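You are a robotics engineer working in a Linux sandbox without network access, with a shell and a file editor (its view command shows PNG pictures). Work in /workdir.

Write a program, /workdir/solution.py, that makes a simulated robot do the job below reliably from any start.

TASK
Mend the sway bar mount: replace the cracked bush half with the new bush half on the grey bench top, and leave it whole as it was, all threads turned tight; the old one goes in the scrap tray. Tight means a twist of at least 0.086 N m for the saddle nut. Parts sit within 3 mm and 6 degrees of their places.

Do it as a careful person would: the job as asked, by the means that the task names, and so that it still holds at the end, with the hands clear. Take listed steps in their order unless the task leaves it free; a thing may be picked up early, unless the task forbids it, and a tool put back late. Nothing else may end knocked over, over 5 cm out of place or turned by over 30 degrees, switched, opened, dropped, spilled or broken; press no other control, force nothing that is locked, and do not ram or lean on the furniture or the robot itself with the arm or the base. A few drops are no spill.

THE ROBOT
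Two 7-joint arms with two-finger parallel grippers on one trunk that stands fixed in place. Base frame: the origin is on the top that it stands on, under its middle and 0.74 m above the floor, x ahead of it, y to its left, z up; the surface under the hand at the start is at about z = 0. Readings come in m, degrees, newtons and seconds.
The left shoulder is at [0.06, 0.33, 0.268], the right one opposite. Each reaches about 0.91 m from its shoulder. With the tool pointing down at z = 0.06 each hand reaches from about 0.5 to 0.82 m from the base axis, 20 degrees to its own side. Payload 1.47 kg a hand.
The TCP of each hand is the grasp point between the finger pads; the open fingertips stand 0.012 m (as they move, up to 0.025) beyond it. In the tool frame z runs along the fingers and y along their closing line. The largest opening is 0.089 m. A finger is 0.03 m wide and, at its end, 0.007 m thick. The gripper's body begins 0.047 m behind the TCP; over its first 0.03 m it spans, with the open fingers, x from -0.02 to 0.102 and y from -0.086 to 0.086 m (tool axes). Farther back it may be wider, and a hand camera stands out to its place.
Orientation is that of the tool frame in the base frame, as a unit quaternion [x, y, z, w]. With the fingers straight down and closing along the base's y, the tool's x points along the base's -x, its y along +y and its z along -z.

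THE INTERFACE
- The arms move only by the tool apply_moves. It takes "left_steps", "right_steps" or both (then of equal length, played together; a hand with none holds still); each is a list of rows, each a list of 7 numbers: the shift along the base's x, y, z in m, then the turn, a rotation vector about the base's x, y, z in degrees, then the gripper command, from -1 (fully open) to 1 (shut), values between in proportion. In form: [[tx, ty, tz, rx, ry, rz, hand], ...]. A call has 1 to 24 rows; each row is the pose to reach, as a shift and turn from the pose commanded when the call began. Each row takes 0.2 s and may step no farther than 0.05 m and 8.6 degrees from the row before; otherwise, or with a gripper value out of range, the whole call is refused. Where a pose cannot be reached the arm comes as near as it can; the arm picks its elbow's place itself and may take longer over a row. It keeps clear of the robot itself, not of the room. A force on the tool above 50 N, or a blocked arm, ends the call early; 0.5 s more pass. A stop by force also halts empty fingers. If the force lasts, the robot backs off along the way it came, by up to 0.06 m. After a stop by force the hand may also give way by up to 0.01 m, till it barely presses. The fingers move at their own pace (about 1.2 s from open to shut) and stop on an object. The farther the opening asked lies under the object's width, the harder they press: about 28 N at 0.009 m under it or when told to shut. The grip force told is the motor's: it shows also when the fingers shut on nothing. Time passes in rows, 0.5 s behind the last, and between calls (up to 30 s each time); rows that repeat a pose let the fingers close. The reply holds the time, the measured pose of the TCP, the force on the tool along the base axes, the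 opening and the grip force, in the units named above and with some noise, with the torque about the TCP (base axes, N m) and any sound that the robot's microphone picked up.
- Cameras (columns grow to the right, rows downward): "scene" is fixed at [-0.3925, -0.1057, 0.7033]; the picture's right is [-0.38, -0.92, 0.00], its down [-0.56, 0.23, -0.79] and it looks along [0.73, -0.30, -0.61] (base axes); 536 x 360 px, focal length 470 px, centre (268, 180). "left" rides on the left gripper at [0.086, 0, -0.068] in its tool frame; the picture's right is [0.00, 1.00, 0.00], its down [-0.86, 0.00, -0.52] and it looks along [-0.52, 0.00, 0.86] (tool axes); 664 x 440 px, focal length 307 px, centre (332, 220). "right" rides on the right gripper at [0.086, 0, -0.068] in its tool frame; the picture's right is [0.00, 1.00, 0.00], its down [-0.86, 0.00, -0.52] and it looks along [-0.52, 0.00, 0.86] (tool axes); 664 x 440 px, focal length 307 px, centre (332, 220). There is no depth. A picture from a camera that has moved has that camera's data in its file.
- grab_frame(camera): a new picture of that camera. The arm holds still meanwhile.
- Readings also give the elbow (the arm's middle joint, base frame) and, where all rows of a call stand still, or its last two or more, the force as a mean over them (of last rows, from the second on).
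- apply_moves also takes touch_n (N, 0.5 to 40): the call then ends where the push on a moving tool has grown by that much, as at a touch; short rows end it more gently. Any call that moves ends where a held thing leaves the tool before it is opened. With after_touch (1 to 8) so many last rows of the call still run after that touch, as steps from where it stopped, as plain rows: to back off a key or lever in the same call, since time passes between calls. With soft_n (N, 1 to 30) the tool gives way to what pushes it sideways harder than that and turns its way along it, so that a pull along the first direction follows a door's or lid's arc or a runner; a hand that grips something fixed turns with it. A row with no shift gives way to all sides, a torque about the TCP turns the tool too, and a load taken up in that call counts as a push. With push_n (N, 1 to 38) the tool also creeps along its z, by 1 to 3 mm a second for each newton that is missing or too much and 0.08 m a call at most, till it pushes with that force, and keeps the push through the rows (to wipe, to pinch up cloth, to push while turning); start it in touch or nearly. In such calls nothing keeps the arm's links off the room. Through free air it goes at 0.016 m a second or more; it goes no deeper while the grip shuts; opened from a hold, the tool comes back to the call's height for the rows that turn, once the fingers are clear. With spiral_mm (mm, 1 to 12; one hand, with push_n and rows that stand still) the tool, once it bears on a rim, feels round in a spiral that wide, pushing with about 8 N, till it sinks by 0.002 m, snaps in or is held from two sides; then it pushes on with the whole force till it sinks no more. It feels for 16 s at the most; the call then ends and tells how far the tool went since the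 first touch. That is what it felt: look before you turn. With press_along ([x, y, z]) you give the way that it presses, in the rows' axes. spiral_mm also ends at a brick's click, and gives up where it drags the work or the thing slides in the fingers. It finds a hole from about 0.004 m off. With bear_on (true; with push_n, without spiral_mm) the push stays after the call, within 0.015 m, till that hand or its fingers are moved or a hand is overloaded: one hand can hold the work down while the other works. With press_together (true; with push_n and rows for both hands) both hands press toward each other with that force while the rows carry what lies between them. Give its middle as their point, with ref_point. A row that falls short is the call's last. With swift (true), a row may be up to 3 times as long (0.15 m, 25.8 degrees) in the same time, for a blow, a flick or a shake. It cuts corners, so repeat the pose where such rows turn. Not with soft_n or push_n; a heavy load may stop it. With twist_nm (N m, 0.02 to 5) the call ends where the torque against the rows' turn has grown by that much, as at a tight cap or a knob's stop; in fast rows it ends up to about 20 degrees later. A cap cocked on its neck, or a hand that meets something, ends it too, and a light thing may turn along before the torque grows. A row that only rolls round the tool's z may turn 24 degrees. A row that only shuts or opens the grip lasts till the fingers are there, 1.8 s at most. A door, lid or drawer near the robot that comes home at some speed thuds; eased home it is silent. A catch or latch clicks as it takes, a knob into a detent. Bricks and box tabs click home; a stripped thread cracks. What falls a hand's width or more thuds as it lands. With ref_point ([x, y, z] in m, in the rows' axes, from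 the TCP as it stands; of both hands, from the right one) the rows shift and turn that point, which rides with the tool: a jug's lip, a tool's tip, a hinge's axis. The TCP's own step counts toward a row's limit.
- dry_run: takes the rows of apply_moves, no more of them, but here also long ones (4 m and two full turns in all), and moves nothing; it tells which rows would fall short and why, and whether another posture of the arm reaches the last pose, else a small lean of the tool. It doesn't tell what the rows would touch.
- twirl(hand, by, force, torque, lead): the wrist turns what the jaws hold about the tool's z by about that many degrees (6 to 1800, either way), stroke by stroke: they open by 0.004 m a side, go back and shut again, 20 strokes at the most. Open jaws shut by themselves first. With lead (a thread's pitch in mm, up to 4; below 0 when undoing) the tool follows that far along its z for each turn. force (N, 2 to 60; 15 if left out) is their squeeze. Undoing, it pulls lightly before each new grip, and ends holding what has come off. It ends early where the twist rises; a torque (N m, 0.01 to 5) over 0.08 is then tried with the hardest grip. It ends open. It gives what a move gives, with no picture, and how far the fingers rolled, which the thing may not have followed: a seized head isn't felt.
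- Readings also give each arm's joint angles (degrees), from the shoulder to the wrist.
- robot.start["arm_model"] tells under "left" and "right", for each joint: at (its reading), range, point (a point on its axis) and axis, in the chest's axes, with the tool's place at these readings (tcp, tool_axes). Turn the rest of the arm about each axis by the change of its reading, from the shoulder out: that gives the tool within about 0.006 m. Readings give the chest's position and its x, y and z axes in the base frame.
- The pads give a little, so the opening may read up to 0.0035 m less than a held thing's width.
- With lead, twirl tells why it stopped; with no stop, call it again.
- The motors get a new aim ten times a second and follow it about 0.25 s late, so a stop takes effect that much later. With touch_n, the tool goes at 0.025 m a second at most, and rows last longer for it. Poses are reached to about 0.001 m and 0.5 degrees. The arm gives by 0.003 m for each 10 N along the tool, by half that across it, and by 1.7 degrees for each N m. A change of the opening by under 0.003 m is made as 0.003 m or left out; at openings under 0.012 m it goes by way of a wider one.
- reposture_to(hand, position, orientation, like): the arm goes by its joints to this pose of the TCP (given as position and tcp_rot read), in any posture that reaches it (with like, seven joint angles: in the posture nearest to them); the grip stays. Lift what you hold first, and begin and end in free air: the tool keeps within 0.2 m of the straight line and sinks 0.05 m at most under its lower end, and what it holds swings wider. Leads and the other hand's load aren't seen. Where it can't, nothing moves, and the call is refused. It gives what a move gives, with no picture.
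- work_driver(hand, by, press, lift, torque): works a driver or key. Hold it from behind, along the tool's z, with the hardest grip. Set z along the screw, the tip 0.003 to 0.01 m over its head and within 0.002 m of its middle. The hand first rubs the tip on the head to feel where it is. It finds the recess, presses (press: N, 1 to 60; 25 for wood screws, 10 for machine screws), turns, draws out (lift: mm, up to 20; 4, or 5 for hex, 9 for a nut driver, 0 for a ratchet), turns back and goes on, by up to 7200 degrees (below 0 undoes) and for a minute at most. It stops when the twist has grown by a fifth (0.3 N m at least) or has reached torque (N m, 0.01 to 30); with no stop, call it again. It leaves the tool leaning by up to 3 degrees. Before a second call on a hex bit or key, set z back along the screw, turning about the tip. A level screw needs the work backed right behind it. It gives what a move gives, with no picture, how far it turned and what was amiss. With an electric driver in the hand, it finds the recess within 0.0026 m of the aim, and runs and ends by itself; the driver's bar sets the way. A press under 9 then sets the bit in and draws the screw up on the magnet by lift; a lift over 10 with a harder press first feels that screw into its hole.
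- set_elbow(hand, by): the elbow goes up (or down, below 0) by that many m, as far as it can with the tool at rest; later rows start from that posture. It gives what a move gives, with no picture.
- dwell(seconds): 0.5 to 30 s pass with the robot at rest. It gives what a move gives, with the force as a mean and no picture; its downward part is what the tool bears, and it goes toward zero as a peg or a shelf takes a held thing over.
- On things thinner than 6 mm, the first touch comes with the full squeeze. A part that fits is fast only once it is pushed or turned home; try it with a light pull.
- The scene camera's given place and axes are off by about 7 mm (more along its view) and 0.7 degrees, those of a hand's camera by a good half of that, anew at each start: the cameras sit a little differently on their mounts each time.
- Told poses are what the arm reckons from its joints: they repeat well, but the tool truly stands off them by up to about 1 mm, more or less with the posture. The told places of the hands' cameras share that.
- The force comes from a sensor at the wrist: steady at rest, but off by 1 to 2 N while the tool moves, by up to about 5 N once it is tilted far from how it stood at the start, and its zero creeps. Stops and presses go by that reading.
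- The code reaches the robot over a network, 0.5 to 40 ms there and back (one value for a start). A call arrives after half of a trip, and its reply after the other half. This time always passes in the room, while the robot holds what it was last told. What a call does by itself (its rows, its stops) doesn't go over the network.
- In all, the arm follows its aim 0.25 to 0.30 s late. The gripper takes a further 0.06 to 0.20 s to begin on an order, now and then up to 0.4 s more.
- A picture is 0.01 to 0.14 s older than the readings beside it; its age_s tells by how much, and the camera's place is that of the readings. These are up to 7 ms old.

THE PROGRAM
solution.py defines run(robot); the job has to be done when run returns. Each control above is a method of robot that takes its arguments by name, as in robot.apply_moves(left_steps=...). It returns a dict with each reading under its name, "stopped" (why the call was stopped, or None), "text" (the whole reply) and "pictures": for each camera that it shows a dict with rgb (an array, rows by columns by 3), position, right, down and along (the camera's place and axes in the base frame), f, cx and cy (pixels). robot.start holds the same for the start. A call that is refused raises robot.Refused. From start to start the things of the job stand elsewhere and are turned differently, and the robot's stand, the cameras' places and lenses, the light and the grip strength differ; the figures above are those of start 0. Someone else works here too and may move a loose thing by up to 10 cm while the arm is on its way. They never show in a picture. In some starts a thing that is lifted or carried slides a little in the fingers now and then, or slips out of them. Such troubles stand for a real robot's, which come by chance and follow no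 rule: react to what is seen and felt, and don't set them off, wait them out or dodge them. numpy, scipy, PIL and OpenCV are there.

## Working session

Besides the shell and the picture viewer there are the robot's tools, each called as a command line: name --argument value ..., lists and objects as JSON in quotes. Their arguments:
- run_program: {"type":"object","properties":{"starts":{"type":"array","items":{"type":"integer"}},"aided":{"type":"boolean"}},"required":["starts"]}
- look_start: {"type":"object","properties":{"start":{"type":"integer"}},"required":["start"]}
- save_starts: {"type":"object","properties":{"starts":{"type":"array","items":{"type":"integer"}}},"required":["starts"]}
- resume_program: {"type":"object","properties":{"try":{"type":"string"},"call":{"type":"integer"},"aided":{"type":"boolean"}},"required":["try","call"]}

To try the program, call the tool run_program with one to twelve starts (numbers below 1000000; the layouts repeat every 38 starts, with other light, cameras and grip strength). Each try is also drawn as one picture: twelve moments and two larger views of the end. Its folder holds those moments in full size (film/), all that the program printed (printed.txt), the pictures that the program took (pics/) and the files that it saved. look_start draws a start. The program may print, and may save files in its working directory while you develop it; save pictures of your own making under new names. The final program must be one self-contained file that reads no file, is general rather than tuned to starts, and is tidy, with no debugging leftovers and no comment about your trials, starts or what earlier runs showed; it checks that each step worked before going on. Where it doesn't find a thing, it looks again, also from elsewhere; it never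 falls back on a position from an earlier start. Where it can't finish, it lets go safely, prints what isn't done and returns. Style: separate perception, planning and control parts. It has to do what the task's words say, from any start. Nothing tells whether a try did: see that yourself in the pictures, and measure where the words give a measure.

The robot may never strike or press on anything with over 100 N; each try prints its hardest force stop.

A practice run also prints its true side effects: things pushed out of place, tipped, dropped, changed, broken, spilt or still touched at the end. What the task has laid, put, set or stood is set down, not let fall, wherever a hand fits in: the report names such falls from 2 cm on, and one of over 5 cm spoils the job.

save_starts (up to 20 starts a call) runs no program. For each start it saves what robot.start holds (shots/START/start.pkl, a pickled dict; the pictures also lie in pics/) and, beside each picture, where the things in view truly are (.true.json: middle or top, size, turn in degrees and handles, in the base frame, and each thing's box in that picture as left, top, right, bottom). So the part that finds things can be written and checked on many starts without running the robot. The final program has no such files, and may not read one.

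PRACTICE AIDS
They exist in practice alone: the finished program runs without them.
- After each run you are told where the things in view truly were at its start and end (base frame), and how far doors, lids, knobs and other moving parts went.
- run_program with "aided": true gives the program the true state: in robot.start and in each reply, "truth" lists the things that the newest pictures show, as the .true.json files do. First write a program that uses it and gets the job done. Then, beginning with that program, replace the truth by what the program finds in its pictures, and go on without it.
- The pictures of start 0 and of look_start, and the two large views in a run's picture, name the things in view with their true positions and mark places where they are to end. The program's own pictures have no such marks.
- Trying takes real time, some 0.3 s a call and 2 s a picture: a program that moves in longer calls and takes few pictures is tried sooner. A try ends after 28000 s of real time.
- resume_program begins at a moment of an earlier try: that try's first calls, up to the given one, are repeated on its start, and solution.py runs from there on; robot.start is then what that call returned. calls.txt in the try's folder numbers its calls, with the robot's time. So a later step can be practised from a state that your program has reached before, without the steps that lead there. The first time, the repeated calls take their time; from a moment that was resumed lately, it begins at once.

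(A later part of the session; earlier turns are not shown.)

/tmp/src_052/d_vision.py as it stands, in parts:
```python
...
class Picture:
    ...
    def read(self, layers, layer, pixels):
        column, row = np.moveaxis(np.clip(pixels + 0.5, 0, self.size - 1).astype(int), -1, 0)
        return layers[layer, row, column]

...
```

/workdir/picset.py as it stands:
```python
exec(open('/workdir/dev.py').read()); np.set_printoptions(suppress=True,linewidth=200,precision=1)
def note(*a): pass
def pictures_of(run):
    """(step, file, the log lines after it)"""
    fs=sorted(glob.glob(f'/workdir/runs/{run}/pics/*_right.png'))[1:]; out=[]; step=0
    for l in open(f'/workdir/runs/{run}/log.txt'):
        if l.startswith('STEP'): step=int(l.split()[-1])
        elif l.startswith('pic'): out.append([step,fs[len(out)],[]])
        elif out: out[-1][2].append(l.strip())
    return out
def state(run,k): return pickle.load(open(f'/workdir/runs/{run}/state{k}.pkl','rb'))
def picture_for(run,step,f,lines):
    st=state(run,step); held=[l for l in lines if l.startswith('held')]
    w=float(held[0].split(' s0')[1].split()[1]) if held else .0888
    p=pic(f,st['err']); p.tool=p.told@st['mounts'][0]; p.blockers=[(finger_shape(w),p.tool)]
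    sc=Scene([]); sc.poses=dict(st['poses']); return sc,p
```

View /workdir/runs/053_start35/film.png

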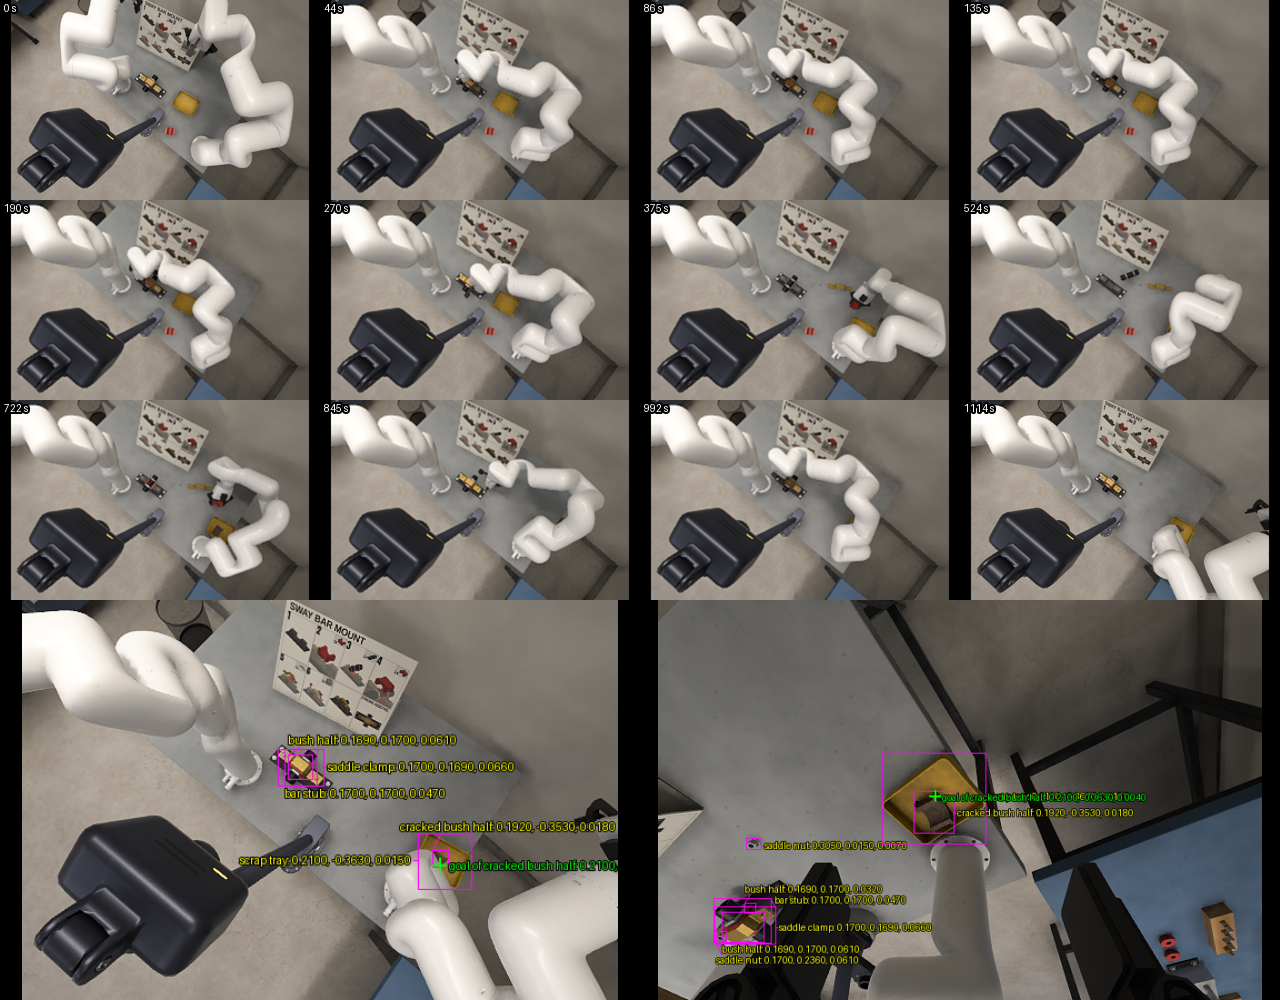

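```bash
cd /workdir && cat > lg3.sh <<'E'
#!/bin/bash
# lg3.sh RUN fromstep tostep [width]: log without pictures, runs of 'no:' lines collapsed
awk -v a=$2 -v b=$3 '/^STEP/{s=$NF} s>=a&&s<=b' /workdir/runs/$1/log.txt | grep -v -E "^(pic t|stroke [0-9])" | awk '/^no:/{n++; if(n==1){first=$0}; next} {if(n){sub(/right hand would fall short: [^(]*/,"",first); print n"x "first; n=0}; print}' | cut -c1-${4:-150}
E
chmod +x lg3.sh; ./lg3.sh 053_start35 5 8 | grep -v "^stand"
```

```text
STEP take the clamp off 296.8 5
clamp [0.1702 0.1701 0.0489] y-90.0 t0.1 e0.88 c0.99 n260 s0.92
grip clamp 0.0693 28.0 [-0.2, -0.8, 0.6] -77.6108 [-0.1, 0.7, -0.4]
held clamp [ 0.3642 -0.1004  0.0104] y-60.1 t0.5 e0.83 c0.97 n278 s0.87 0.0693 [0.0, -0.1, -0.2, 4.8, 4.7, -1.0]
down touch [-0.3885, -0.3136, 0.2268] [-0.1, -0.6, -2.3]
clamp [ 3.65e-01 -9.99e-02 -1.00e-04] y-60.0 t0.0 e0.89 c1.00 n309 s0.93
STEP take the upper half off 321.3 6
upper half [0.1702 0.17   0.0486] y89.8 t179.9 e0.85 c0.99 n146 s0.90
grip upper half 0.0581 27.5 [-0.4, -0.6, 0.3] -77.7357 [0.1497, 0.3593, -0.2159]
held upper half [0.286  0.104  0.0246] y160.3 t145.9 e0.30 c0.88 n63 s0.49 0.0399 [-8.1, 0.1, 8.5, 4.1, 600.0, 1.3]
down touch [-0.2, 0.4, 30.3] [-0.7, -0.2, 0.6]
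down touch [-0.2, 0.5, 30.2] [-0.4, -0.6, 0.6]
MISHAP something lies on that spot
!! lost stopped in row 16 (right hand): the held thing left the tool; the commanded pose is now the measured one []
J right [0.3512, -0.2051, 0.0377] 30 7 [-1.4, 16.3, 26.3, 133.1, -10.4, 62.6, 2.9]
MISHAP the upper half left the fingers
found upper half [ 0.3167 -0.2397  0.0287] y92.0 t0.0 e0.83 c0.95 n367 s0.87
upper half [ 0.316  -0.2398  0.0286] y92.1 t0.0 e0.88 c0.99 n182 s0.92
grip upper half 0.0459 23.6 [0.1, 0.2, 2.5] -16.9514 [1.3, 0.1, 2.3]
held upper half [ 0.2963 -0.2429  0.0338] y19.9 t83.5 e0.84 c0.91 n84 s0.86 0.0449 [-3.2, -0.0, 3.3, -2.1, -27.6, -2.2]
down touch [0.2, 0.4, -4.7] [-0.5, 0.0, 0.6]
found upper half [ 0.295  -0.2384  0.0219] y-159.8 t90.0 e0.87 c0.94 n289 s0.89
STEP take the bar off 391.4 7
bar [0.1683 0.1704 0.048 ] y-89.7 t6.9 e0.81 c0.99 n196 s0.87
grip bar 0.0607 28.1 [-0.1, -0.8, 0.8] 12.973 [0.0, -0.7, 0.4]
held bar [0.3031 0.1102 0.0326] y-120.1 t0.2 e0.74 c0.99 n189 s0.82 0.0607 [0.0, -0.1, 0.2, -4.2, -1.7, 0.2]
down touch [-0.3806, -0.0036, 0.0167] [0.2, -0.6, -2.8]
bar [0.3033 0.11   0.0227] y-120.1 t1.1 e0.77 c0.99 n211 s0.84
STEP lay the cracked half in the tray 414.7 8
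cracked half [0.1693 0.1698 0.0487] y-90.0 t0.2 e0.87 c1.00 n142 s0.91
grip cracked half 0.0436 28.1 [0.4, -0.8, 0.6] 12.3392 [0.0467, -0.0708, -0.0625]
held cracked half [ 0.2153 -0.0918  0.0685] y-119.9 t0.3 e0.87 c0.99 n138 s0.91 0.0439 [0.6, -0.0, 0.1, -3.7, 2.7, -1.1]
tray [ 0.2089 -0.1017 -0.    ] y105.6 t0.0 e0.03 c0.00 n126 s0.02
held cracked half [ 0.4106 -0.242   0.0385] y179.9 t0.4 e0.82 c0.99 n137 s0.87 0.0439 [0.0, 0.0, -0.1, -2.3, 1.9, 0.9]
down touch [-0.1871, -0.3009, -0.14] [-0.5, -0.6, 0.8]
cracked half [ 0.4103 -0.2417  0.0286] y179.9 t0.0 e0.86 c1.00 n175 s0.91
tray [ 0.2204 -0.0758 -0.    ] y90.7 t0.0 e0.17 c0.00 n47 s0.09
found tray [0. 0. 0.] y0.0 t0.0 e0.00 c0.00 n0 s0.00
found tray [0. 0. 0.] y0.0 t0.0 e0.00 c0.00 n0 s0.00
found tray [0. 0. 0.] y0.0 t0.0 e0.00 c0.00 n0 s0.00
found tray [ 0.1921 -0.3495 -0.    ] y8.2 t0.0 e0.58 c0.75 n411 s0.64
MISHAP the tray has moved
cracked half [ 0.41   -0.2418  0.0287] y-180.0 t0.0 e0.87 c1.00 n172 s0.91
grip cracked half 0.0304 26.3 [0.4, -0.5, 1.4] -13.9052 [1.0, 0.0, 0.9]
held cracked half [ 0.1926 -0.3494  0.0695] y-179.8 t0.1 e0.79 c0.69 n104 s0.75 0.0304 [0.1, 0.1, -0.1, -1.2, 4.5, -3.4]
tray [ 0.1909 -0.3526 -0.    ] y-172.3 t0.0 e0.39 c0.86 n121 s0.55
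held cracked half [ 0.3427 -0.3344  0.039 ] y-179.8 t0.2 e0.81 c0.97 n104 s0.86 0.0304 [0.0, 0.1, -0.1, -1.0, -1.6, -2.4]
down touch [0.314, 0.1431, 0.1285] [-0.5, -0.6, 0.9]
cracked half [ 0.3422 -0.334   0.0289] y180.0 t0.3 e0.85 c1.00 n157 s0.90
tray [ 0.1896 -0.3529 -0.    ] y-172.2 t0.0 e0.67 c0.92 n94 s0.75
MISHAP the tray has moved
cracked half [ 0.3425 -0.3343  0.0289] y180.0 t0.3 e0.84 c1.00 n168 s0.89
grip cracked half 0.0304 26.1 [0.3, -0.6, 1.2] 0.8136 [0.6, -0.4, 0.7]
held cracked half [ 0.1899 -0.3531  0.0692] y-180.0 t0.4 e0.81 c0.69 n104 s0.77 0.0304 [-0.1, 0.2, -0.1, -1.2, 3.4, -2.2]
tray [ 0.1904 -0.3535 -0.    ] y-172.0 t0.0 e0.35 c0.91 n121 s0.54
held cracked half [ 0.3554 -0.323   0.0386] y-179.9 t0.6 e0.84 c1.00 n104 s0.89 0.0304 [-0.0, 0.0, -0.0, -2.3, -4.7, -1.3]
down touch [0.7, 0.0, 0.1] [0.4, -0.7, 1.3]
cracked half [ 0.3556 -0.3228  0.0288] y180.0 t0.4 e0.82 c1.00 n159 s0.88
tray [ 0.1994 -0.3518 -0.    ] y-172.1 t0.0 e0.58 c0.91 n106 s0.69
MISHAP the tray has moved
8x no: [0.1995, -0.3518, 0.0303] 9 (row 8: joint 2, 4 at its end (1 is at the shoulder); short by 0.018 m and 0.0 degrees; another posture of the arm 
cracked half [ 0.3552 -0.3228  0.0288] y179.9 t0.4 e0.83 c1.00 n172 s0.89
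grip cracked half 0.0304 25.9 [0.6, -0.8, 1.4] -1.5184 [0.5, -0.4, 1.0]
held cracked half [ 0.1996 -0.352   0.0693] y179.8 t0.3 e0.77 c0.72 n103 s0.75 0.0304 [0.2, 0.1, -0.0, 0.2, -1.1, -1.9]
tray [ 0.1951 -0.3523 -0.    ] y-172.0 t0.0 e0.36 c0.92 n121 s0.55
held cracked half [ 0.3497 -0.322   0.0389] y179.8 t0.4 e0.81 c0.98 n103 s0.87 0.0304 [0.0, 0.0, -0.1, -1.0, 2.2, -1.3]
down touch [-0.1578, 0.1158, 0.0601] [0.5, -0.5, 0.6]
cracked half [ 0.3493 -0.3222  0.0289] y179.8 t0.3 e0.82 c1.00 n159 s0.88
tray [ 0.1927 -0.3526 -0.    ] y-172.7 t0.0 e0.58 c0.96 n100 s0.71
MISHAP the tray has moved
cracked half [ 0.3493 -0.3222  0.0288] y179.7 t0.3 e0.83 c1.00 n172 s0.88
grip cracked half 0.0304 25.2 [0.4, -0.7, 1.9] -1.8228 [0.7, -0.2, 0.7]
held cracked half [ 0.1931 -0.3529  0.0689] y-179.9 t0.8 e0.76 c0.71 n103 s0.74 0.0304 [0.3, 0.0, -0.1, -1.4, 8.4, 0.1]
tray [ 0.1906 -0.3532 -0.    ] y-172.5 t0.0 e0.39 c0.91 n121 s0.57
down touch [-0.2041, -0.2487, 0.0632] [0.1, -0.2, 1.4]
cracked half [ 0.1921 -0.3527  0.0328] y-180.0 t0.3 e0.82 c0.78 n168 s0.81
```

```bash
cd /workdir && cat mont.py | head -20; python3 - <<'E'
exec(open('/workdir/picset.py').read())
fs=[f for s,f,l in pictures_of('053_start35') if s==6]; print([f[-13:] for f in fs])
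ims=[cv2.imread(f) for f in fs[:6]]
while len(ims)<6: ims.append(ims[0]*0)
cv2.imwrite('/tmp/m.png',np.vstack([np.hstack(ims[:3]),np.hstack(ims[3:])])[::1,::1])
st=state('053_start35',6)
for k,v in st['poses'].items(): print(k,v[:3,3].round(3))
E
awk '$2>321 && $2<365' runs/053_start35/calls.txt | grep -v dry | tr '\n' ';'
```

```text
import sys,numpy as np
from PIL import Image,ImageDraw
def mont(files,out,cols=3,scale=1.0,labels=None):
    ims=[Image.open(f).convert('RGB') if isinstance(f,str) else Image.fromarray(f) for f in files]
    w=int(max(i.width for i in ims)*scale);h=int(max(i.height for i in ims)*scale)
    rows=(len(ims)+cols-1)//cols
    M=Image.new('RGB',(w*cols,h*rows))
    for k,i in enumerate(ims):
        i=i.resize((int(i.width*scale),int(i.height*scale)),Image.LANCZOS)
        ImageDraw.Draw(i).text((3,3),str(labels[k]) if labels else str(k),fill=(0,255,0))
        M.paste(i,((k%cols)*w,(k//cols)*h))
    M.save(out)
['175_right.png', '183_right.png', '198_right.png', '201_right.png', '205_right.png', '213_right.png', '220_right.png', '223_right.png']
stand [ 0.2  0.2 -0. ]
cracked half [0.2 0.2 0. ]
bar [0.2 0.2 0. ]
upper half [0.2 0.2 0. ]
clamp [ 0.4 -0.1 -0. ]
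first nut [ 0.3  0.1 -0. ]
second nut [ 0.3  0.  -0. ]
leaflet [0.5 0.3 0. ]
tray [ 0.2 -0.1 -0. ]
new half [ 0.  -0.1  0. ]
137 321.3 s apply_moves;138 321.3 s grab_frame;141 325.3 s apply_moves;142 325.3 s grab_frame;143 327.0 s apply_moves;144 329.2 s apply_moves;145 331.0 s apply_moves;147 333.8 s apply_moves;148 336.6 s apply_moves;149 336.6 s grab_frame;150 339.4 s apply_moves;151 340.6 s apply_moves;152 341.5 s apply_moves;153 342.7 s apply_moves;154 344.8 s apply_moves;156 345.7 s apply_moves;157 350.3 s apply_moves;158 353.9 s apply_moves;159 355.6 s apply_moves;160 357.0 s apply_moves;162 358.3 s apply_moves;163 358.3 s grab_frame;165 360.8 s apply_moves;166 360.8 s grab_frame;
```

View /tmp/m.png

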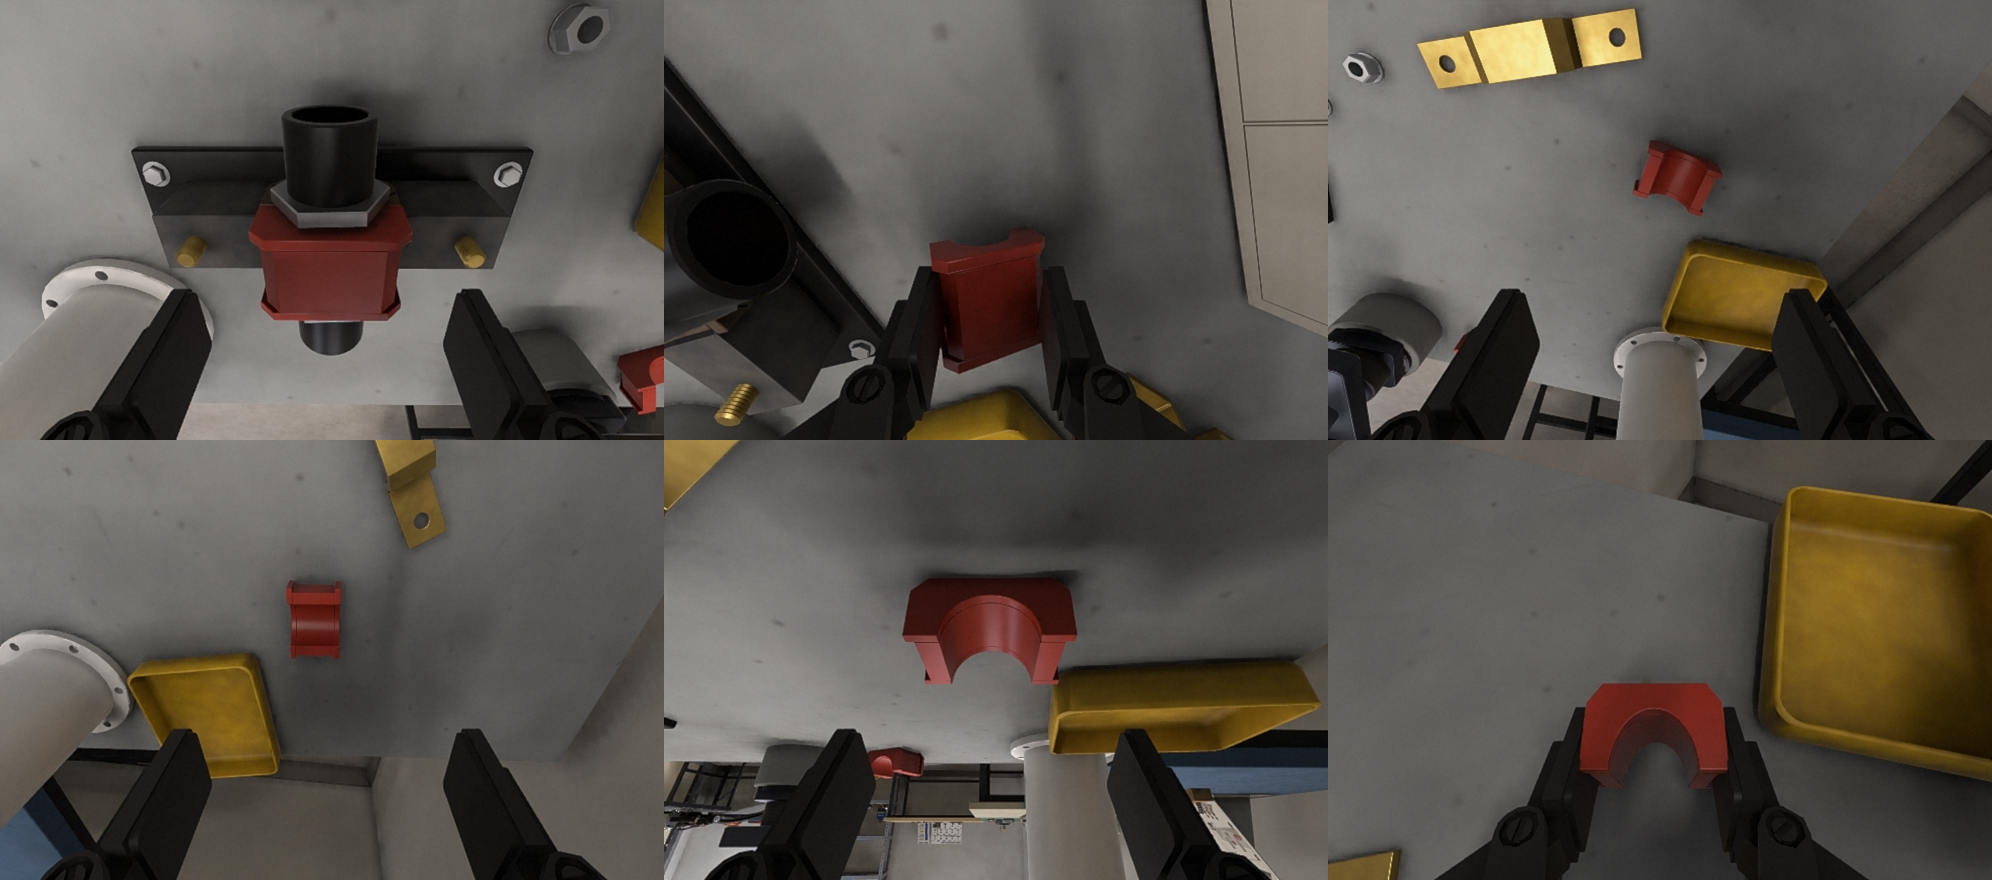

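```bash
cd /workdir && ./lg3.sh 053_start35 11 11 170 | grep -v "^stand"; ./lg3.sh 053_start35 13 13 170 | grep -v "^stand" | head -48
```

```text
STEP fit the upper half 636.8 11
posture elbow right elbow right [75.7, -29.7, -72.1, 94.6, 151.8, -94.7, -86.3]
4x no: [0.3366, -0.2569, 0.0264] -5 (row 13: joint 1, 6 at its end (1 is at the shoulder); short by 0.004 m and 9.0 degrees; another posture of the arm reaches the last p
upper half [ 0.2948 -0.238   0.0217] y20.0 t90.0 e0.86 c1.00 n176 s0.91
grip upper half 0.0459 24.1 [0.3, -1.6, 2.6] -26.644 [-0.0, -0.3, 2.0]
6x no: [0.3351, -0.27, 0.0264] -2 (row 4: joint 1, 6 at its end (1 is at the shoulder); short by 0.004 m and 8.0 degrees; another posture of the arm reaches the last pose
MISHAP there is no way to a free spot for the upper half
found upper half [ 0.2946 -0.2388  0.0219] y-159.5 t90.0 e0.83 c0.93 n296 s0.86
4x no: [0.3362, -0.2573, 0.0264] -5 (row 8: joint 1, 6 at its end (1 is at the shoulder); short by 0.004 m and 9.0 degrees; another posture of the arm reaches the last po
upper half [ 0.2947 -0.2385  0.0217] y20.4 t90.0 e0.83 c1.00 n176 s0.89
grip upper half 0.0455 24.4 [0.4, -1.5, 3.5] -26.1962 [0.5, -0.3, 2.1]
6x no: [0.3351, -0.2704, 0.0264] -2 (row 4: joint 1, 6 at its end (1 is at the shoulder); short by 0.003 m and 8.0 degrees; another posture of the arm reaches the last po
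MISHAP there is no way to a free spot for the upper half
found upper half [ 0.2942 -0.2379  0.0219] y-159.7 t90.0 e0.85 c0.91 n297 s0.87
8x no: [0.3358, -0.2714, 0.0264] -2 (row 8: joint 1, 6 at its end (1 is at the shoulder); short by 0.003 m and 8.0 degrees; another posture of the arm reaches the last po
upper half [ 0.2946 -0.2381  0.0218] y20.4 t90.0 e0.82 c0.91 n177 s0.85
grip upper half 0.0459 22.2 [-0.1, -0.9, 4.1] -27.7626 [0.7, 1.0, 2.1]
held upper half [ 0.3139 -0.2599  0.0261] y119.9 t92.5 e0.73 c0.94 n136 s0.80 0.0449 [-4.2, 0.1, 5.5, -0.3, 46.5, 2.1]
down touch [-0.1, 0.1, -3.5] [-0.3, -1.5, 1.0]
upper half [ 0.3199 -0.2569  0.0218] y120.3 t90.0 e0.87 c0.96 n178 s0.90
4x no: [0.3403, -0.2564, 0.0264] -5 (row 9: joint 1, 6 at its end (1 is at the shoulder); short by 0.004 m and 12.0 degrees; another posture of the arm reaches the last p
upper half [ 0.3197 -0.2568  0.0216] y119.9 t90.0 e0.80 c1.00 n176 s0.87
grip upper half 0.0465 21.9 [0.2, -1.0, 3.2] 73.1043 [0.9, 0.8, 1.9]
6x no: [0.339, -0.2549, 0.0264] -5 (row 5: joint 1, 6 at its end (1 is at the shoulder); short by 0.012 m and 13.0 degrees; another posture of the arm reaches the last po
MISHAP there is no way to a free spot for the upper half
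found upper half [ 0.3195 -0.2561  0.022 ] y-60.3 t90.0 e0.84 c0.88 n309 s0.85
4x no: [0.34, -0.2557, 0.0264] -5 (row 9: joint 1, 6 at its end (1 is at the shoulder); short by 0.004 m and 12.0 degrees; another posture of the arm reaches the last pos
upper half [ 0.3191 -0.2571  0.0219] y120.3 t90.0 e0.86 c1.00 n176 s0.91
grip upper half 0.0452 24.9 [0.2, -0.7, 3.5] 73.4897 [-0.2, 0.1, 1.9]
3x no: [0.3382, -0.2551, 0.0264] -5 (row 5: joint 1, 6 at its end (1 is at the shoulder); short by 0.011 m and 13.0 degrees; another posture of the arm reaches the last p
held upper half [ 0.4502 -0.2939  0.0161] y39.9 t174.8 e0.72 c0.97 n113 s0.81 0.0449 [0.3, 0.6, -0.1, 2.0, 1.4, 6.7]
down touch [-0.8, -0.1, -0.1] [-0.3, -1.2, 1.3]
found upper half [ 4.492e-01 -2.920e-01 -1.000e-04] y-140.0 t180.0 e0.85 c0.83 n339 s0.85
posture plain plain [-29.3, -29.4, -0.6, 119.3, -0.1, 90.1, 0.2]
upper half [ 4.495e-01 -2.922e-01 -2.000e-04] y40.2 t180.0 e0.89 c0.98 n176 s0.92
grip upper half 0.0403 24.6 [-0.3, -1.2, 3.1] -55.3608 [0.4, 0.3, 1.7]
held upper half [0.17   0.1698 0.0814] y90.0 t179.9 e0.81 c0.58 n125 s0.73 0.0403 [0.5, 0.0, -0.1, 1.2, -1.5, -1.6]
down touch [-0.3, -0.3, 11.9] [0.0, -1.9, 0.1]
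measured upper half [0.1692 0.1703 0.0466] y90.1 t177.9 e0.84 c1.00 n292 s0.89 [-0.2, -0.8, -2.2] [0.0, -2.1, 0.1]
STEP tighten the first nut 830.0 13
96x no: [0.1702, 0.2358, 0.0831] -19 (row 15: the arm would meet the other arm; short by 0.019 m and 3.0 degrees; no clear posture reaches the last pose from here; it doe
first nut [ 0.2599  0.0568 -0.    ] y0.6 t0.0 e0.81 c0.81 n128 s0.81
grip first nut 0.0168 27.8 [0.4, -1.7, 0.6] 27.8983 [-0.4204, 0.1565, 0.5799]
held first nut [0.2593 0.056  0.0104] y-19.9 t0.2 e0.74 c0.74 n72 s0.74 0.0168 [-0.8, 0.0, -0.0, -0.3, 0.8, 1.0]
down touch [-0.4, 0.7, -0.1] [0.1, -1.5, 1.0]
first nut [ 0.2597  0.0583 -0.    ] y-20.1 t0.0 e0.79 c0.79 n127 s0.79
2x no: [0.1702, 0.2358, 0.0831] -19 (row 11: the arm would meet the other arm; short by 0.018 m and 4.0 degrees; another posture of the arm reaches the last pose)
first nut [ 0.2599  0.0583 -0.    ] y-19.3 t0.0 e0.79 c0.79 n126 s0.79
grip first nut 0.0168 27.8 [0.0, -1.3, 0.6] 7.9443 [0.1, -0.3, -0.6]
2x no: [0.1704, 0.2356, 0.0824] -19 (row 9: the arm would meet the other arm; short by 0.018 m and 4.0 degrees; another posture of the arm reaches the last pose)
held first nut [0.1703 0.2352 0.0854] y-30.4 t0.2 e0.74 c0.74 n71 s0.74 0.0168 [-0.3, 0.1, 0.0, -0.4, 0.6, 3.3]
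down touch [-0.0, -0.0, 8.1] [0.1, -0.9, 1.2]
pull 2.1 -3.47
stroke done 2.0 0.0 [-0.6, 2.8, 0.5]
stroke done 1.75 0.01 [-1.5, 2.4, 0.8]
stroke done 1.5 0.0 [-1.5, 1.3, 0.4]
stroke done 1.25 0.02 [-0.6, 2.0, 0.6]
stroke done 1.0 0.0 [-0.9, 1.1, 0.7]
stroke twist 0.75 -0.13 [-0.4, -2.0, 0.9]
twists -0.02 [0.0, 0.0, 0.12, 0.14, 0.19, 0.26]
first nut [0.1701 0.2344 0.053 ] y-114.7 t0.2 e0.47 c0.47 n113 s0.47
!! blocked stopped in row 6 (left hand): the arm was blocked (arm near the other arm); the commanded pose is now the measured one []
J right [0.1697, 0.2346, 0.1659] 0 -24 [32.5, 37.6, 59.5, 95.3, -34.5, 67.2, 45.6]
MISHAP a move ended as blocked
4x no: [0.1706, 0.2336, 0.0826] -112 (row 1: the arm would meet the other arm; short by 0.08 m and 38.0 degrees; another posture of the arm reaches the last pose)
posture elbow left elbow left [-133.4, -26.6, 73.3, 94.4, -154.4, -93.2, 89.5]
MISHAP the first nut is out of reach
20x no: [0.1706, 0.2336, 0.0826] 8 (row 19: the arm would meet the other arm; short by 0.05 m and 7.0 degrees; no clear posture reaches the last pose from here; it does w
posture elbow right elbow right [76.1, -30.5, -71.6, 94.7, 151.1, -95.1, -85.6]
MISHAP the first nut is out of reach
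20x no: [0.1706, 0.2336, 0.0826] -52 (row 14: joint 1 at its end (1 is at the shoulder); short by 0.004 m and 1.0 degrees; another posture of the arm reaches the last pos
posture plain plain [-30.3, -29.6, 0.2, 119.5, 0.1, 89.9, -0.4]
MISHAP the first nut is out of reach
20x no: [0.1706, 0.2336, 0.0826] -112 (row 19: the arm would meet the robot's body; short by 0.002 m and 50.0 degrees; another posture of the arm reaches the last pose)
posture elbow left plain [-30.4, -29.2, 0.2, 119.2, 0.3, 90.4, 0.3]
posture plain plain [-30.3, -29.6, 0.2, 119.6, 0.1, 89.9, -0.1]
posture elbow left elbow left [-133.7, -26.4, 74.0, 94.2, -154.7, -93.3, 90.2]
MISHAP the first nut is out of reach
20x no: [0.1706, 0.2336, 0.0826] 8 (row 18: the arm would meet the other arm; short by 0.05 m and 7.0 degrees; no clear posture reaches the last pose from here; it does w
posture elbow right elbow right [75.6, -29.9, -71.9, 94.7, 151.7, -94.7, -86.3]
MISHAP the first nut is out of reach
20x no: [0.1706, 0.2336, 0.0826] -52 (row 13: joint 1 at its end (1 is at the shoulder); short by 0.038 m and 10.0 degrees; another posture of the arm reaches the last po
posture plain plain [-29.0, -29.4, -0.8, 119.4, -0.4, 90.0, 0.6]
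MISHAP the first nut is out of reach
20x no: [0.1706, 0.2336, 0.0826] -112 (row 18: the arm would meet the robot's body; short by 0.001 m and 49.0 degrees; another posture of the arm reaches the last pose)
posture elbow left elbow left [-133.5, -26.5, 73.8, 94.2, -154.7, -93.2, 90.1]
MISHAP the first nut is out of reach
```

```bash
cd /workdir; wc -l src/*.py; cat src/i_job.py
```

```text
    85 src/a_base.py
   190 src/b_solids.py
   183 src/c_parts.py
   143 src/d_vision.py
   267 src/e_fit.py
   161 src/ee_scene.py
   140 src/f_plan.py
   236 src/ff_moves.py
   143 src/g_arm.py
   291 src/h_hand.py
   337 src/i_job.py
  2176 total
# ---------------------------------------------------------------------------- control: the job

TIGHTEN_TO = 0.17  # N m, well over the least twist asked for
THREAD_LENGTH = 0.008
STACK = ['new half', 'bar', 'upper half', 'clamp']
PECKS = 0.0009 * np.array([(0, 0), (0, 0), (0, 1), (0, -1), (1, 0), (-1, 0)])  # shifts to try when a part does not go in
SURVEY = [  # rounds of views: azimuth and distance from the arm's column, and the hand's lean
    [(62, 0.33, 25), (25, 0.33, 25), (-20, 0.33, 25)],
    [(0, 0.25, 0), (45, 0.25, 0), (85, 0.26, 15), (-50, 0.3, 20)],
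    [(-30, 0.42, 35), (15, 0.42, 35), (55, 0.45, 20)],
]
CLOSE_VIEWS = [(0.22, 0, 15), (0.14, -65, 0), (0.14, 0, 0), (0.14, 65, 0), (0.18, 30, -12)]  # height, strain, lean


def travel_of(turn):
    """How far a nut goes along its stud in a turn of so many degrees."""
    return PITCH * turn / 360


class Job:
    def __init__(self, robot):
        self.arm, self.idle = Arm(robot, 'right'), Arm(robot, 'left')
        self.scene = Scene([np.zeros(3), self.arm.column, self.idle.column])
        self.hand = Hand(self.arm, self.scene)
        self.planner = self.hand.planner
        self.fittings = dict.fromkeys(STACK, 0)
        self.strokes = dict.fromkeys(NUTS, LONG_STROKE)

    def steps(self):
        """What is to be done, in its order."""
        steps = [('find the things', self.survey), ('make room', self.make_room), ('measure the mount', self.measure)]
        steps += [(f'take the {name} off', partial(self.take_off, name)) for name in NUTS + ['clamp', 'upper half', 'bar']]
        steps += [('lay the cracked half in the tray', self.scrap)]
        steps += [(f'fit the {name}', partial(self.fit, name)) for name in STACK]
        steps += [(f'tighten the {name}', partial(self.screw_on, name)) for name in NUTS]
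        return steps + [('check the mount', self.inspect)]

    def attempt(self, step):
        for _ in range(10):
            try:
                return step()
            except (Mishap, self.arm.robot.Refused) as mishap:
                note('MISHAP', mishap)
                last = mishap
            with suppress(Mishap, self.arm.robot.Refused):
                self.hand.recover()
        raise Trouble(last)

    def draw_in_idle_arm(self):
        idle, start = self.idle, self.idle.aim
        drawn = idle.column + 0.25 * heading(bearing(start[:3, 3] - idle.column))
        idle.follow([pose_of(at_height(point, 0.42), start[:3, :3]) for point in (start[:3, 3], drawn)], 0.045)

    def turn_away_idle_arm(self, point):
        """Swings the idle hand round its column and stretches it, so that its shoulder and elbow are off a point."""
        idle, azimuth = self.idle, bearing(point - self.idle.column) + 215
        swing = [idle.aim] + sweep(idle.aim, idle.column, azimuth - bearing(idle.aim[:3, 3] - idle.column), 8.0)
        idle.follow(swing + [pose_of(idle.column + 0.4 * heading(azimuth) + 0.52 * UP, swing[-1][:3, :3])], 0.03)
        note('idle', idle.reading('joint angles'), idle.reading('elbow'))

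    def make_room(self):
        mount = self.scene.middle('stand')
        if np.linalg.norm((mount - self.idle.column)[:2]) < 0.45:
            self.turn_away_idle_arm(mount)

    def survey(self):
        self.draw_in_idle_arm()
        self.hand.travel([raised(self.arm.aim, max(0.38 - self.arm.aim[2, 3], 0))])
        pictures = []
        for views in SURVEY:
            self.scene.poses = {}
            for azimuth, radius, lean in views:
                if self.hand.go_to(self.hand.view_over(self.arm.column + radius * heading(azimuth), 0.38, 0, lean)):
                    pictures.append(self.hand.look())
            missing = self.scene.survey(pictures, self.arm.column + 0.28 * heading(30), 0.55)
            if not missing:
                return
        if missing != ['leaflet']:
            raise Trouble(f'the {missing[-1]} is nowhere to be seen')

    def measure(self):
        mount = self.scene.middle('stand')
        self.hand.take_posture(self.arm.postures_for([mount])[0])
        pictures = []
        for z, strain, lean in CLOSE_VIEWS:
            if self.hand.go_to(self.hand.view_over(mount, z, strain, lean)):
                pictures.append(self.hand.look())
        if not self.scene.calibrate(pictures):
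            raise Mishap('the mount does not show well enough')
        note('mount at', self.scene.poses['stand'][:3, 3], bearing(self.scene.poses['stand'][:, 0]), 1000 * difference(np.eye(4), self.scene.camera_error))

    def take_off(self, name):
        hand = self.hand
        if self.scene.is_on_stud(name) and not hand.hold:
            self.unscrew(name)
        hand.take(name, self.planner.on_bench)
        hand.set_aside()

    def scrap(self):
        hand = self.hand
        goal = hand.bring('cracked half', self.planner.in_tray)
        before, picture = self.scene.poses['tray'], hand.see_hold()
        if not self.scene.check('tray', [picture]) or misfit(KINDS['tray'], self.scene.poses['tray'], before)[0] > 0.012:
            hand.set_aside()
            hand.locate('tray')
            raise Mishap('the tray has moved')
        if hand.lower(goal) > 0.006:
            raise Mishap('the cracked half does not reach the floor of the tray')
        hand.let_go(goal)
        hand.locate('cracked half')
        if not self.scene.lies_in_tray('cracked half'):
            raise Mishap('the cracked half is not in the tray')

    def fit(self, name):
        """Seats a part and sees how it sits."""
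        hand, scene = self.hand, self.scene
        under = STACK[:STACK.index(name)][-1:]
        if under and not scene.is_seated(under[0]):
            self.attempt(partial(self.fit, under[0]))
        self.fittings[name] += 1
        if self.put_in(name):
            hand.measure(name)
            if name == 'bar' and scene.is_in_mount(name):
                self.true_up_bar(30)
            if scene.is_seated(name):
                return
            if self.fittings[name] % 3:
                raise Mishap(f'the {name} does not sit right')
            hand.take(name, self.planner.on_bench)
        hand.set_aside()
        if under:
            hand.measure(under[0])
        raise Mishap(f'the {name} does not go home')

    def true_up_bar(self, most_roll):
        """Slides and rolls the bar where it lies, till it is in the middle of its seat and rolled no more than so far."""
        hand, scene = self.hand, self.scene
        for _ in range(3):
            shift, turn = scene.off_seat('bar')
            lies_true, rides_high = abs(shift[1]) < 0.0012 and abs(turn[1]) < most_roll, shift[2] > 0.001
            if lies_true or rides_high or not hand.reach_for('bar', lambda: self.planner.wrenching('bar', 0)):
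                return
            goal = scene.seat('bar') @ pose_of(scene.off_seat('bar')[0] * (1, 0, 1))
            goal = nearest_twin(KINDS['bar'], goal, scene.poses['bar'])
            self.arm.follow([hand.hold.tool_for(goal)] * 3, 0.001, touch_n=10)
            hand.let_go(goal)
            hand.measure('bar')

    def put_in(self, name):
        """Brings a part to its seat and lets go of it there. If it does not go in, it stays in the hand."""
        hand, scene = self.hand, self.scene
        fit = hand.bring_to_seat(name)
        if name == 'clamp':
            fit[:2, 3] += 0.7 * scene.off_seat('upper half')[0][:2]
        for x, y in PECKS:
            if self.sink_in(fit) if hand.hold.grip is BY_THE_RIMS else self.lay_in(pose_of((x, y, 0)) @ fit):
                hand.let_go(scene.poses['stand'] @ fit)
                return True
            hand.travel([raised(self.arm.aim, 0.004)])
        return False

    def lay_in(self, fit):
        """Lowers the held part till it bears. A squeezed half rides high on the bar, and sinks as it springs open."""
        early = 0.002 if self.hand.hold.squash == 1 else 0.015
        return self.hand.lower(self.hand.aim_at_seat(fit), early) <= early

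    def sink_in(self, fit):
        """Lowers the half into its seat as far as the fingers can go; it sinks the rest when they open.

        Its flanges have to be seen in line with the seat first, or they would jam as it springs open.
        """
        hand = self.hand
        seat, lag = hand.aim_at_seat(fit), np.zeros(3)
        for tolerance in (0.0007, 0.0008, 0.001, 0.0013):
            tool = hand.hold.tool_for(seat)
            if hand.feel_down(pose_of(lag) @ raised(tool, self.planner.crowding(tool, hand.hold)), 0.0) > 0.002:
                return False
            seat, lag = hand.aim_at_seat(fit), 0.7 * at_height((self.arm.aim - self.arm.pose)[:3, 3], 0)
            shift, turn = difference(seat, self.scene.poses[hand.hold.name]).reshape(2, 3) @ seat[:3, :3]
            note('in line', 1000 * shift, np.degrees(turn))
            if abs(shift[1]) + 0.015 * np.linalg.norm(turn[::2]) < tolerance:
                return True
        return False

    def regrip(self, start):
        """The poses and openings that let a nut go, roll the hand back to a pose and grip again."""
        aim = self.arm.aim
        angle = wrap(tool_yaw(start) - tool_yaw(aim))
        over = rolled(start, -angle)
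        poses = [aim] + filled([aim, over], 0.01, 6.0) + rolling(over, angle) + [start] * 2
        return poses, [self.hand.gape] * (len(poses) - 1) + [0]

    def work_nut(self, poses, openings=None, **options):
        outcome, hold = self.arm.play(poses, openings, **options), self.hand.hold
        self.scene.poses[hold.name] = self.arm.aim @ hold.pose
        if outcome not in ('done', 'twist') or not self.hand.fits(hold):
            self.hand.missing, self.hand.hold = hold.name, None
            raise Mishap(f'the fingers lost the flats of the {hold.name}')
        return outcome

    def stroke(self, start, angle):
        """Takes a new grip at a pose and turns the nut by an angle, anticlockwise as seen from above."""
        poses, openings = self.regrip(start)
        turn = rolling(start, angle)
        turn.append(raised(turn[-1], travel_of(angle)))
        self.work_nut(poses + turn, openings + [0] * len(turn))

    def comes_free(self, angle=0):
        """Pulls lightly on the held nut, turning it by an angle. Tells whether it follows."""
        before, pulled = self.arm.force[2], raised(self.arm.aim, 0.003)
        poses = [pulled] + rolling(pulled, angle)
        self.hand.expect(self.arm.play(poses + [raised(poses[-1], travel_of(angle))] * 3))
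        note('pull', before, self.arm.force[2])
        if abs(self.arm.force[2] - before) < 4.0:
            return True
        self.work_nut([raised(self.arm.aim, -0.003)])
        return False

    def grip_on_stud(self, name, way):
        """Grips a nut on its stud so that it can be turned one way: by short strokes where room is scarce."""
        planner = self.planner
        for planner.stroke in (LONG_STROKE, SHORT_STROKE):
            if self.hand.reach_for(name, lambda: planner.wrenching(name, way * planner.stroke)):
                return
        postures = self.arm.postures_for([self.scene.middle(name)])
        self.hand.take_posture(postures[postures.index(self.arm.posture) - 2])
        raise Mishap(f'the {name} is out of reach')

    def unscrew(self, name):
        """Turns a nut up its stud, and off it under a light pull, so that it does not catch again."""
        self.grip_on_stud(name, 1)
        start, stroke = self.arm.aim, self.planner.stroke
        self.strokes[name] = stroke
        left = THREAD_LENGTH - (self.scene.poses[name] - self.scene.seat(name))[2, 3]
        for _ in range(0, 8 * 360, stroke):
            if left > 0.002:
                self.stroke(start, stroke)
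            else:
                self.work_nut(*self.regrip(start))
                if self.comes_free(stroke):
                    return
            start = raised(start, travel_of(stroke) * (left > 0))
            left -= travel_of(stroke)
        raise Mishap(f'the {name} does not come off')

    def start_thread(self, name):
        """Sets a nut on its stud and turns it till it holds. Gives the hand's yaw before that turn."""
        hand, arm = self.hand, self.arm
        stroke = self.planner.stroke = self.strokes[name]
        fit = hand.bring_to_seat(name)
        for x, y in 1.5 * PECKS[1:]:
            seat = hand.aim_at_seat(pose_of((x, y, 0)) @ fit)
            if abs(hand.lower(seat, THREAD_LENGTH + 0.002) - THREAD_LENGTH) > 0.004:
                break
            start = raised(arm.aim, -0.0008)
            turn = sweep(start, seat[:3, 3], -stroke, 8.0, -travel_of(stroke))
            hand.expect(arm.play([start] + turn + turn[-1:]))
            if not self.comes_free():
                self.scene.poses[name] = raised(spun(seat, seat[:3, 3], -stroke), THREAD_LENGTH - travel_of(stroke))
                return tool_yaw(start)
            hand.travel([raised(arm.aim, 0.005), raised(start, 0.008)])
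        hand.set_aside()
        raise Mishap(f'the {name} did not take the thread')

    def run_down(self, upright, rise):
        """Turns the gripped nut down from this far above its seat till it bears."""
        stroke = self.planner.stroke
        while rise > 0.002:
            self.stroke(raised(upright, rise), -stroke)
            note('stroke', rise * 1000, self.arm.twist, self.arm.force)
            rise -= travel_of(stroke)
        for _ in range(0, 4 * 360, stroke):
            self.work_nut(*self.regrip(raised(upright, rise)))
            outcome = self.work_nut(rolling(self.arm.aim, -stroke, 8.0), twist_nm=0.06)
            note('stroke', outcome, rise * 1000, self.arm.twist, self.arm.force)
            if outcome == 'twist':
                return
            rise = max(rise - travel_of(stroke), 0)

    def tighten(self, start):
        """Takes a new grip at a pose and turns the nut on in small steps. Tells whether it has come tight."""
        self.hand.expect(self.arm.open_to(self.hand.gape))
        zero, twists = self.arm.twist, [0, 0]
        self.work_nut(*self.regrip(start))
        while min(twists[-2:]) < TIGHTEN_TO and len(twists) < 24:
            self.work_nut([rolled(self.arm.aim, -1.2)] * 2)
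            twists.append(self.arm.twist - zero)
        note('twists', zero, np.array(twists))
        return min(twists[-2:]) >= TIGHTEN_TO

    def screw_on(self, name):
        hand, scene = self.hand, self.scene
        if scene.is_on_stud(name) and not hand.hold:
            self.grip_on_stud(name, -1)
            yaw = tool_yaw(self.arm.aim)
        else:
            yaw = self.start_thread(name)
        seat, grip = scene.seat(name), hand.hold.grip
        upright = pose_of(seat[:3, 3] + (NUT.shape.middle[2] - grip.depth + tip_reach(grip.width)) * UP, pointing_down(yaw))
        self.run_down(upright, max((scene.poses[name] - seat)[2, 3], 0))
        stroke_is_spent = wrap(tool_yaw(self.arm.aim) - yaw) < 15 - self.planner.stroke
        tight = self.tighten(rolled(self.arm.aim, 60 * stroke_is_spent))
        hand.let_go(pose_of(seat[:3, 3], scene.poses[name][:3, :3]))
        hand.locate(name)
        if not tight or not scene.is_seated(name):
            raise Mishap(f'the {name} is not tight on its seat')
        scene.poses[name] = pose_of(scene.seat(name)[:3, 3], scene.poses[name][:3, :3])

    def inspect(self):
        """Sees that the cracked half still lies in the tray, and that the mount is whole."""
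        hand, scene = self.hand, self.scene
        hand.go_to(hand.view_over(scene.middle('tray'), 0.2))
        for name in ('tray', 'cracked half'):
            hand.locate(name)
        if not scene.lies_in_tray('cracked half'):
            self.scrap()
        hand.measure('bar')
        self.true_up_bar(5)
        pictures = hand.two_views(scene.middle('stand'))
        hand.travel([raised(self.arm.aim, 0.1)])
        for name in ['clamp', 'bar'] + NUTS:
            if not (scene.check(name, pictures) and scene.is_seated(name)):
                raise Trouble(f'the {name} is not seen in its place')


def run(robot):
    job = Job(robot)
    steps = job.steps()
    for index, (words, step) in enumerate(steps):
        note('STEP', words, job.arm.reply['clock'], job, index)
        try:
            job.attempt(step)
        except Trouble as trouble:
            job.hand.stand_down()
            print(f'Stopped: {trouble}. Not done: ' + '; '.join(words for words, _ in steps[index:]) + '.')
            return
    print('The mount is mended.')
```

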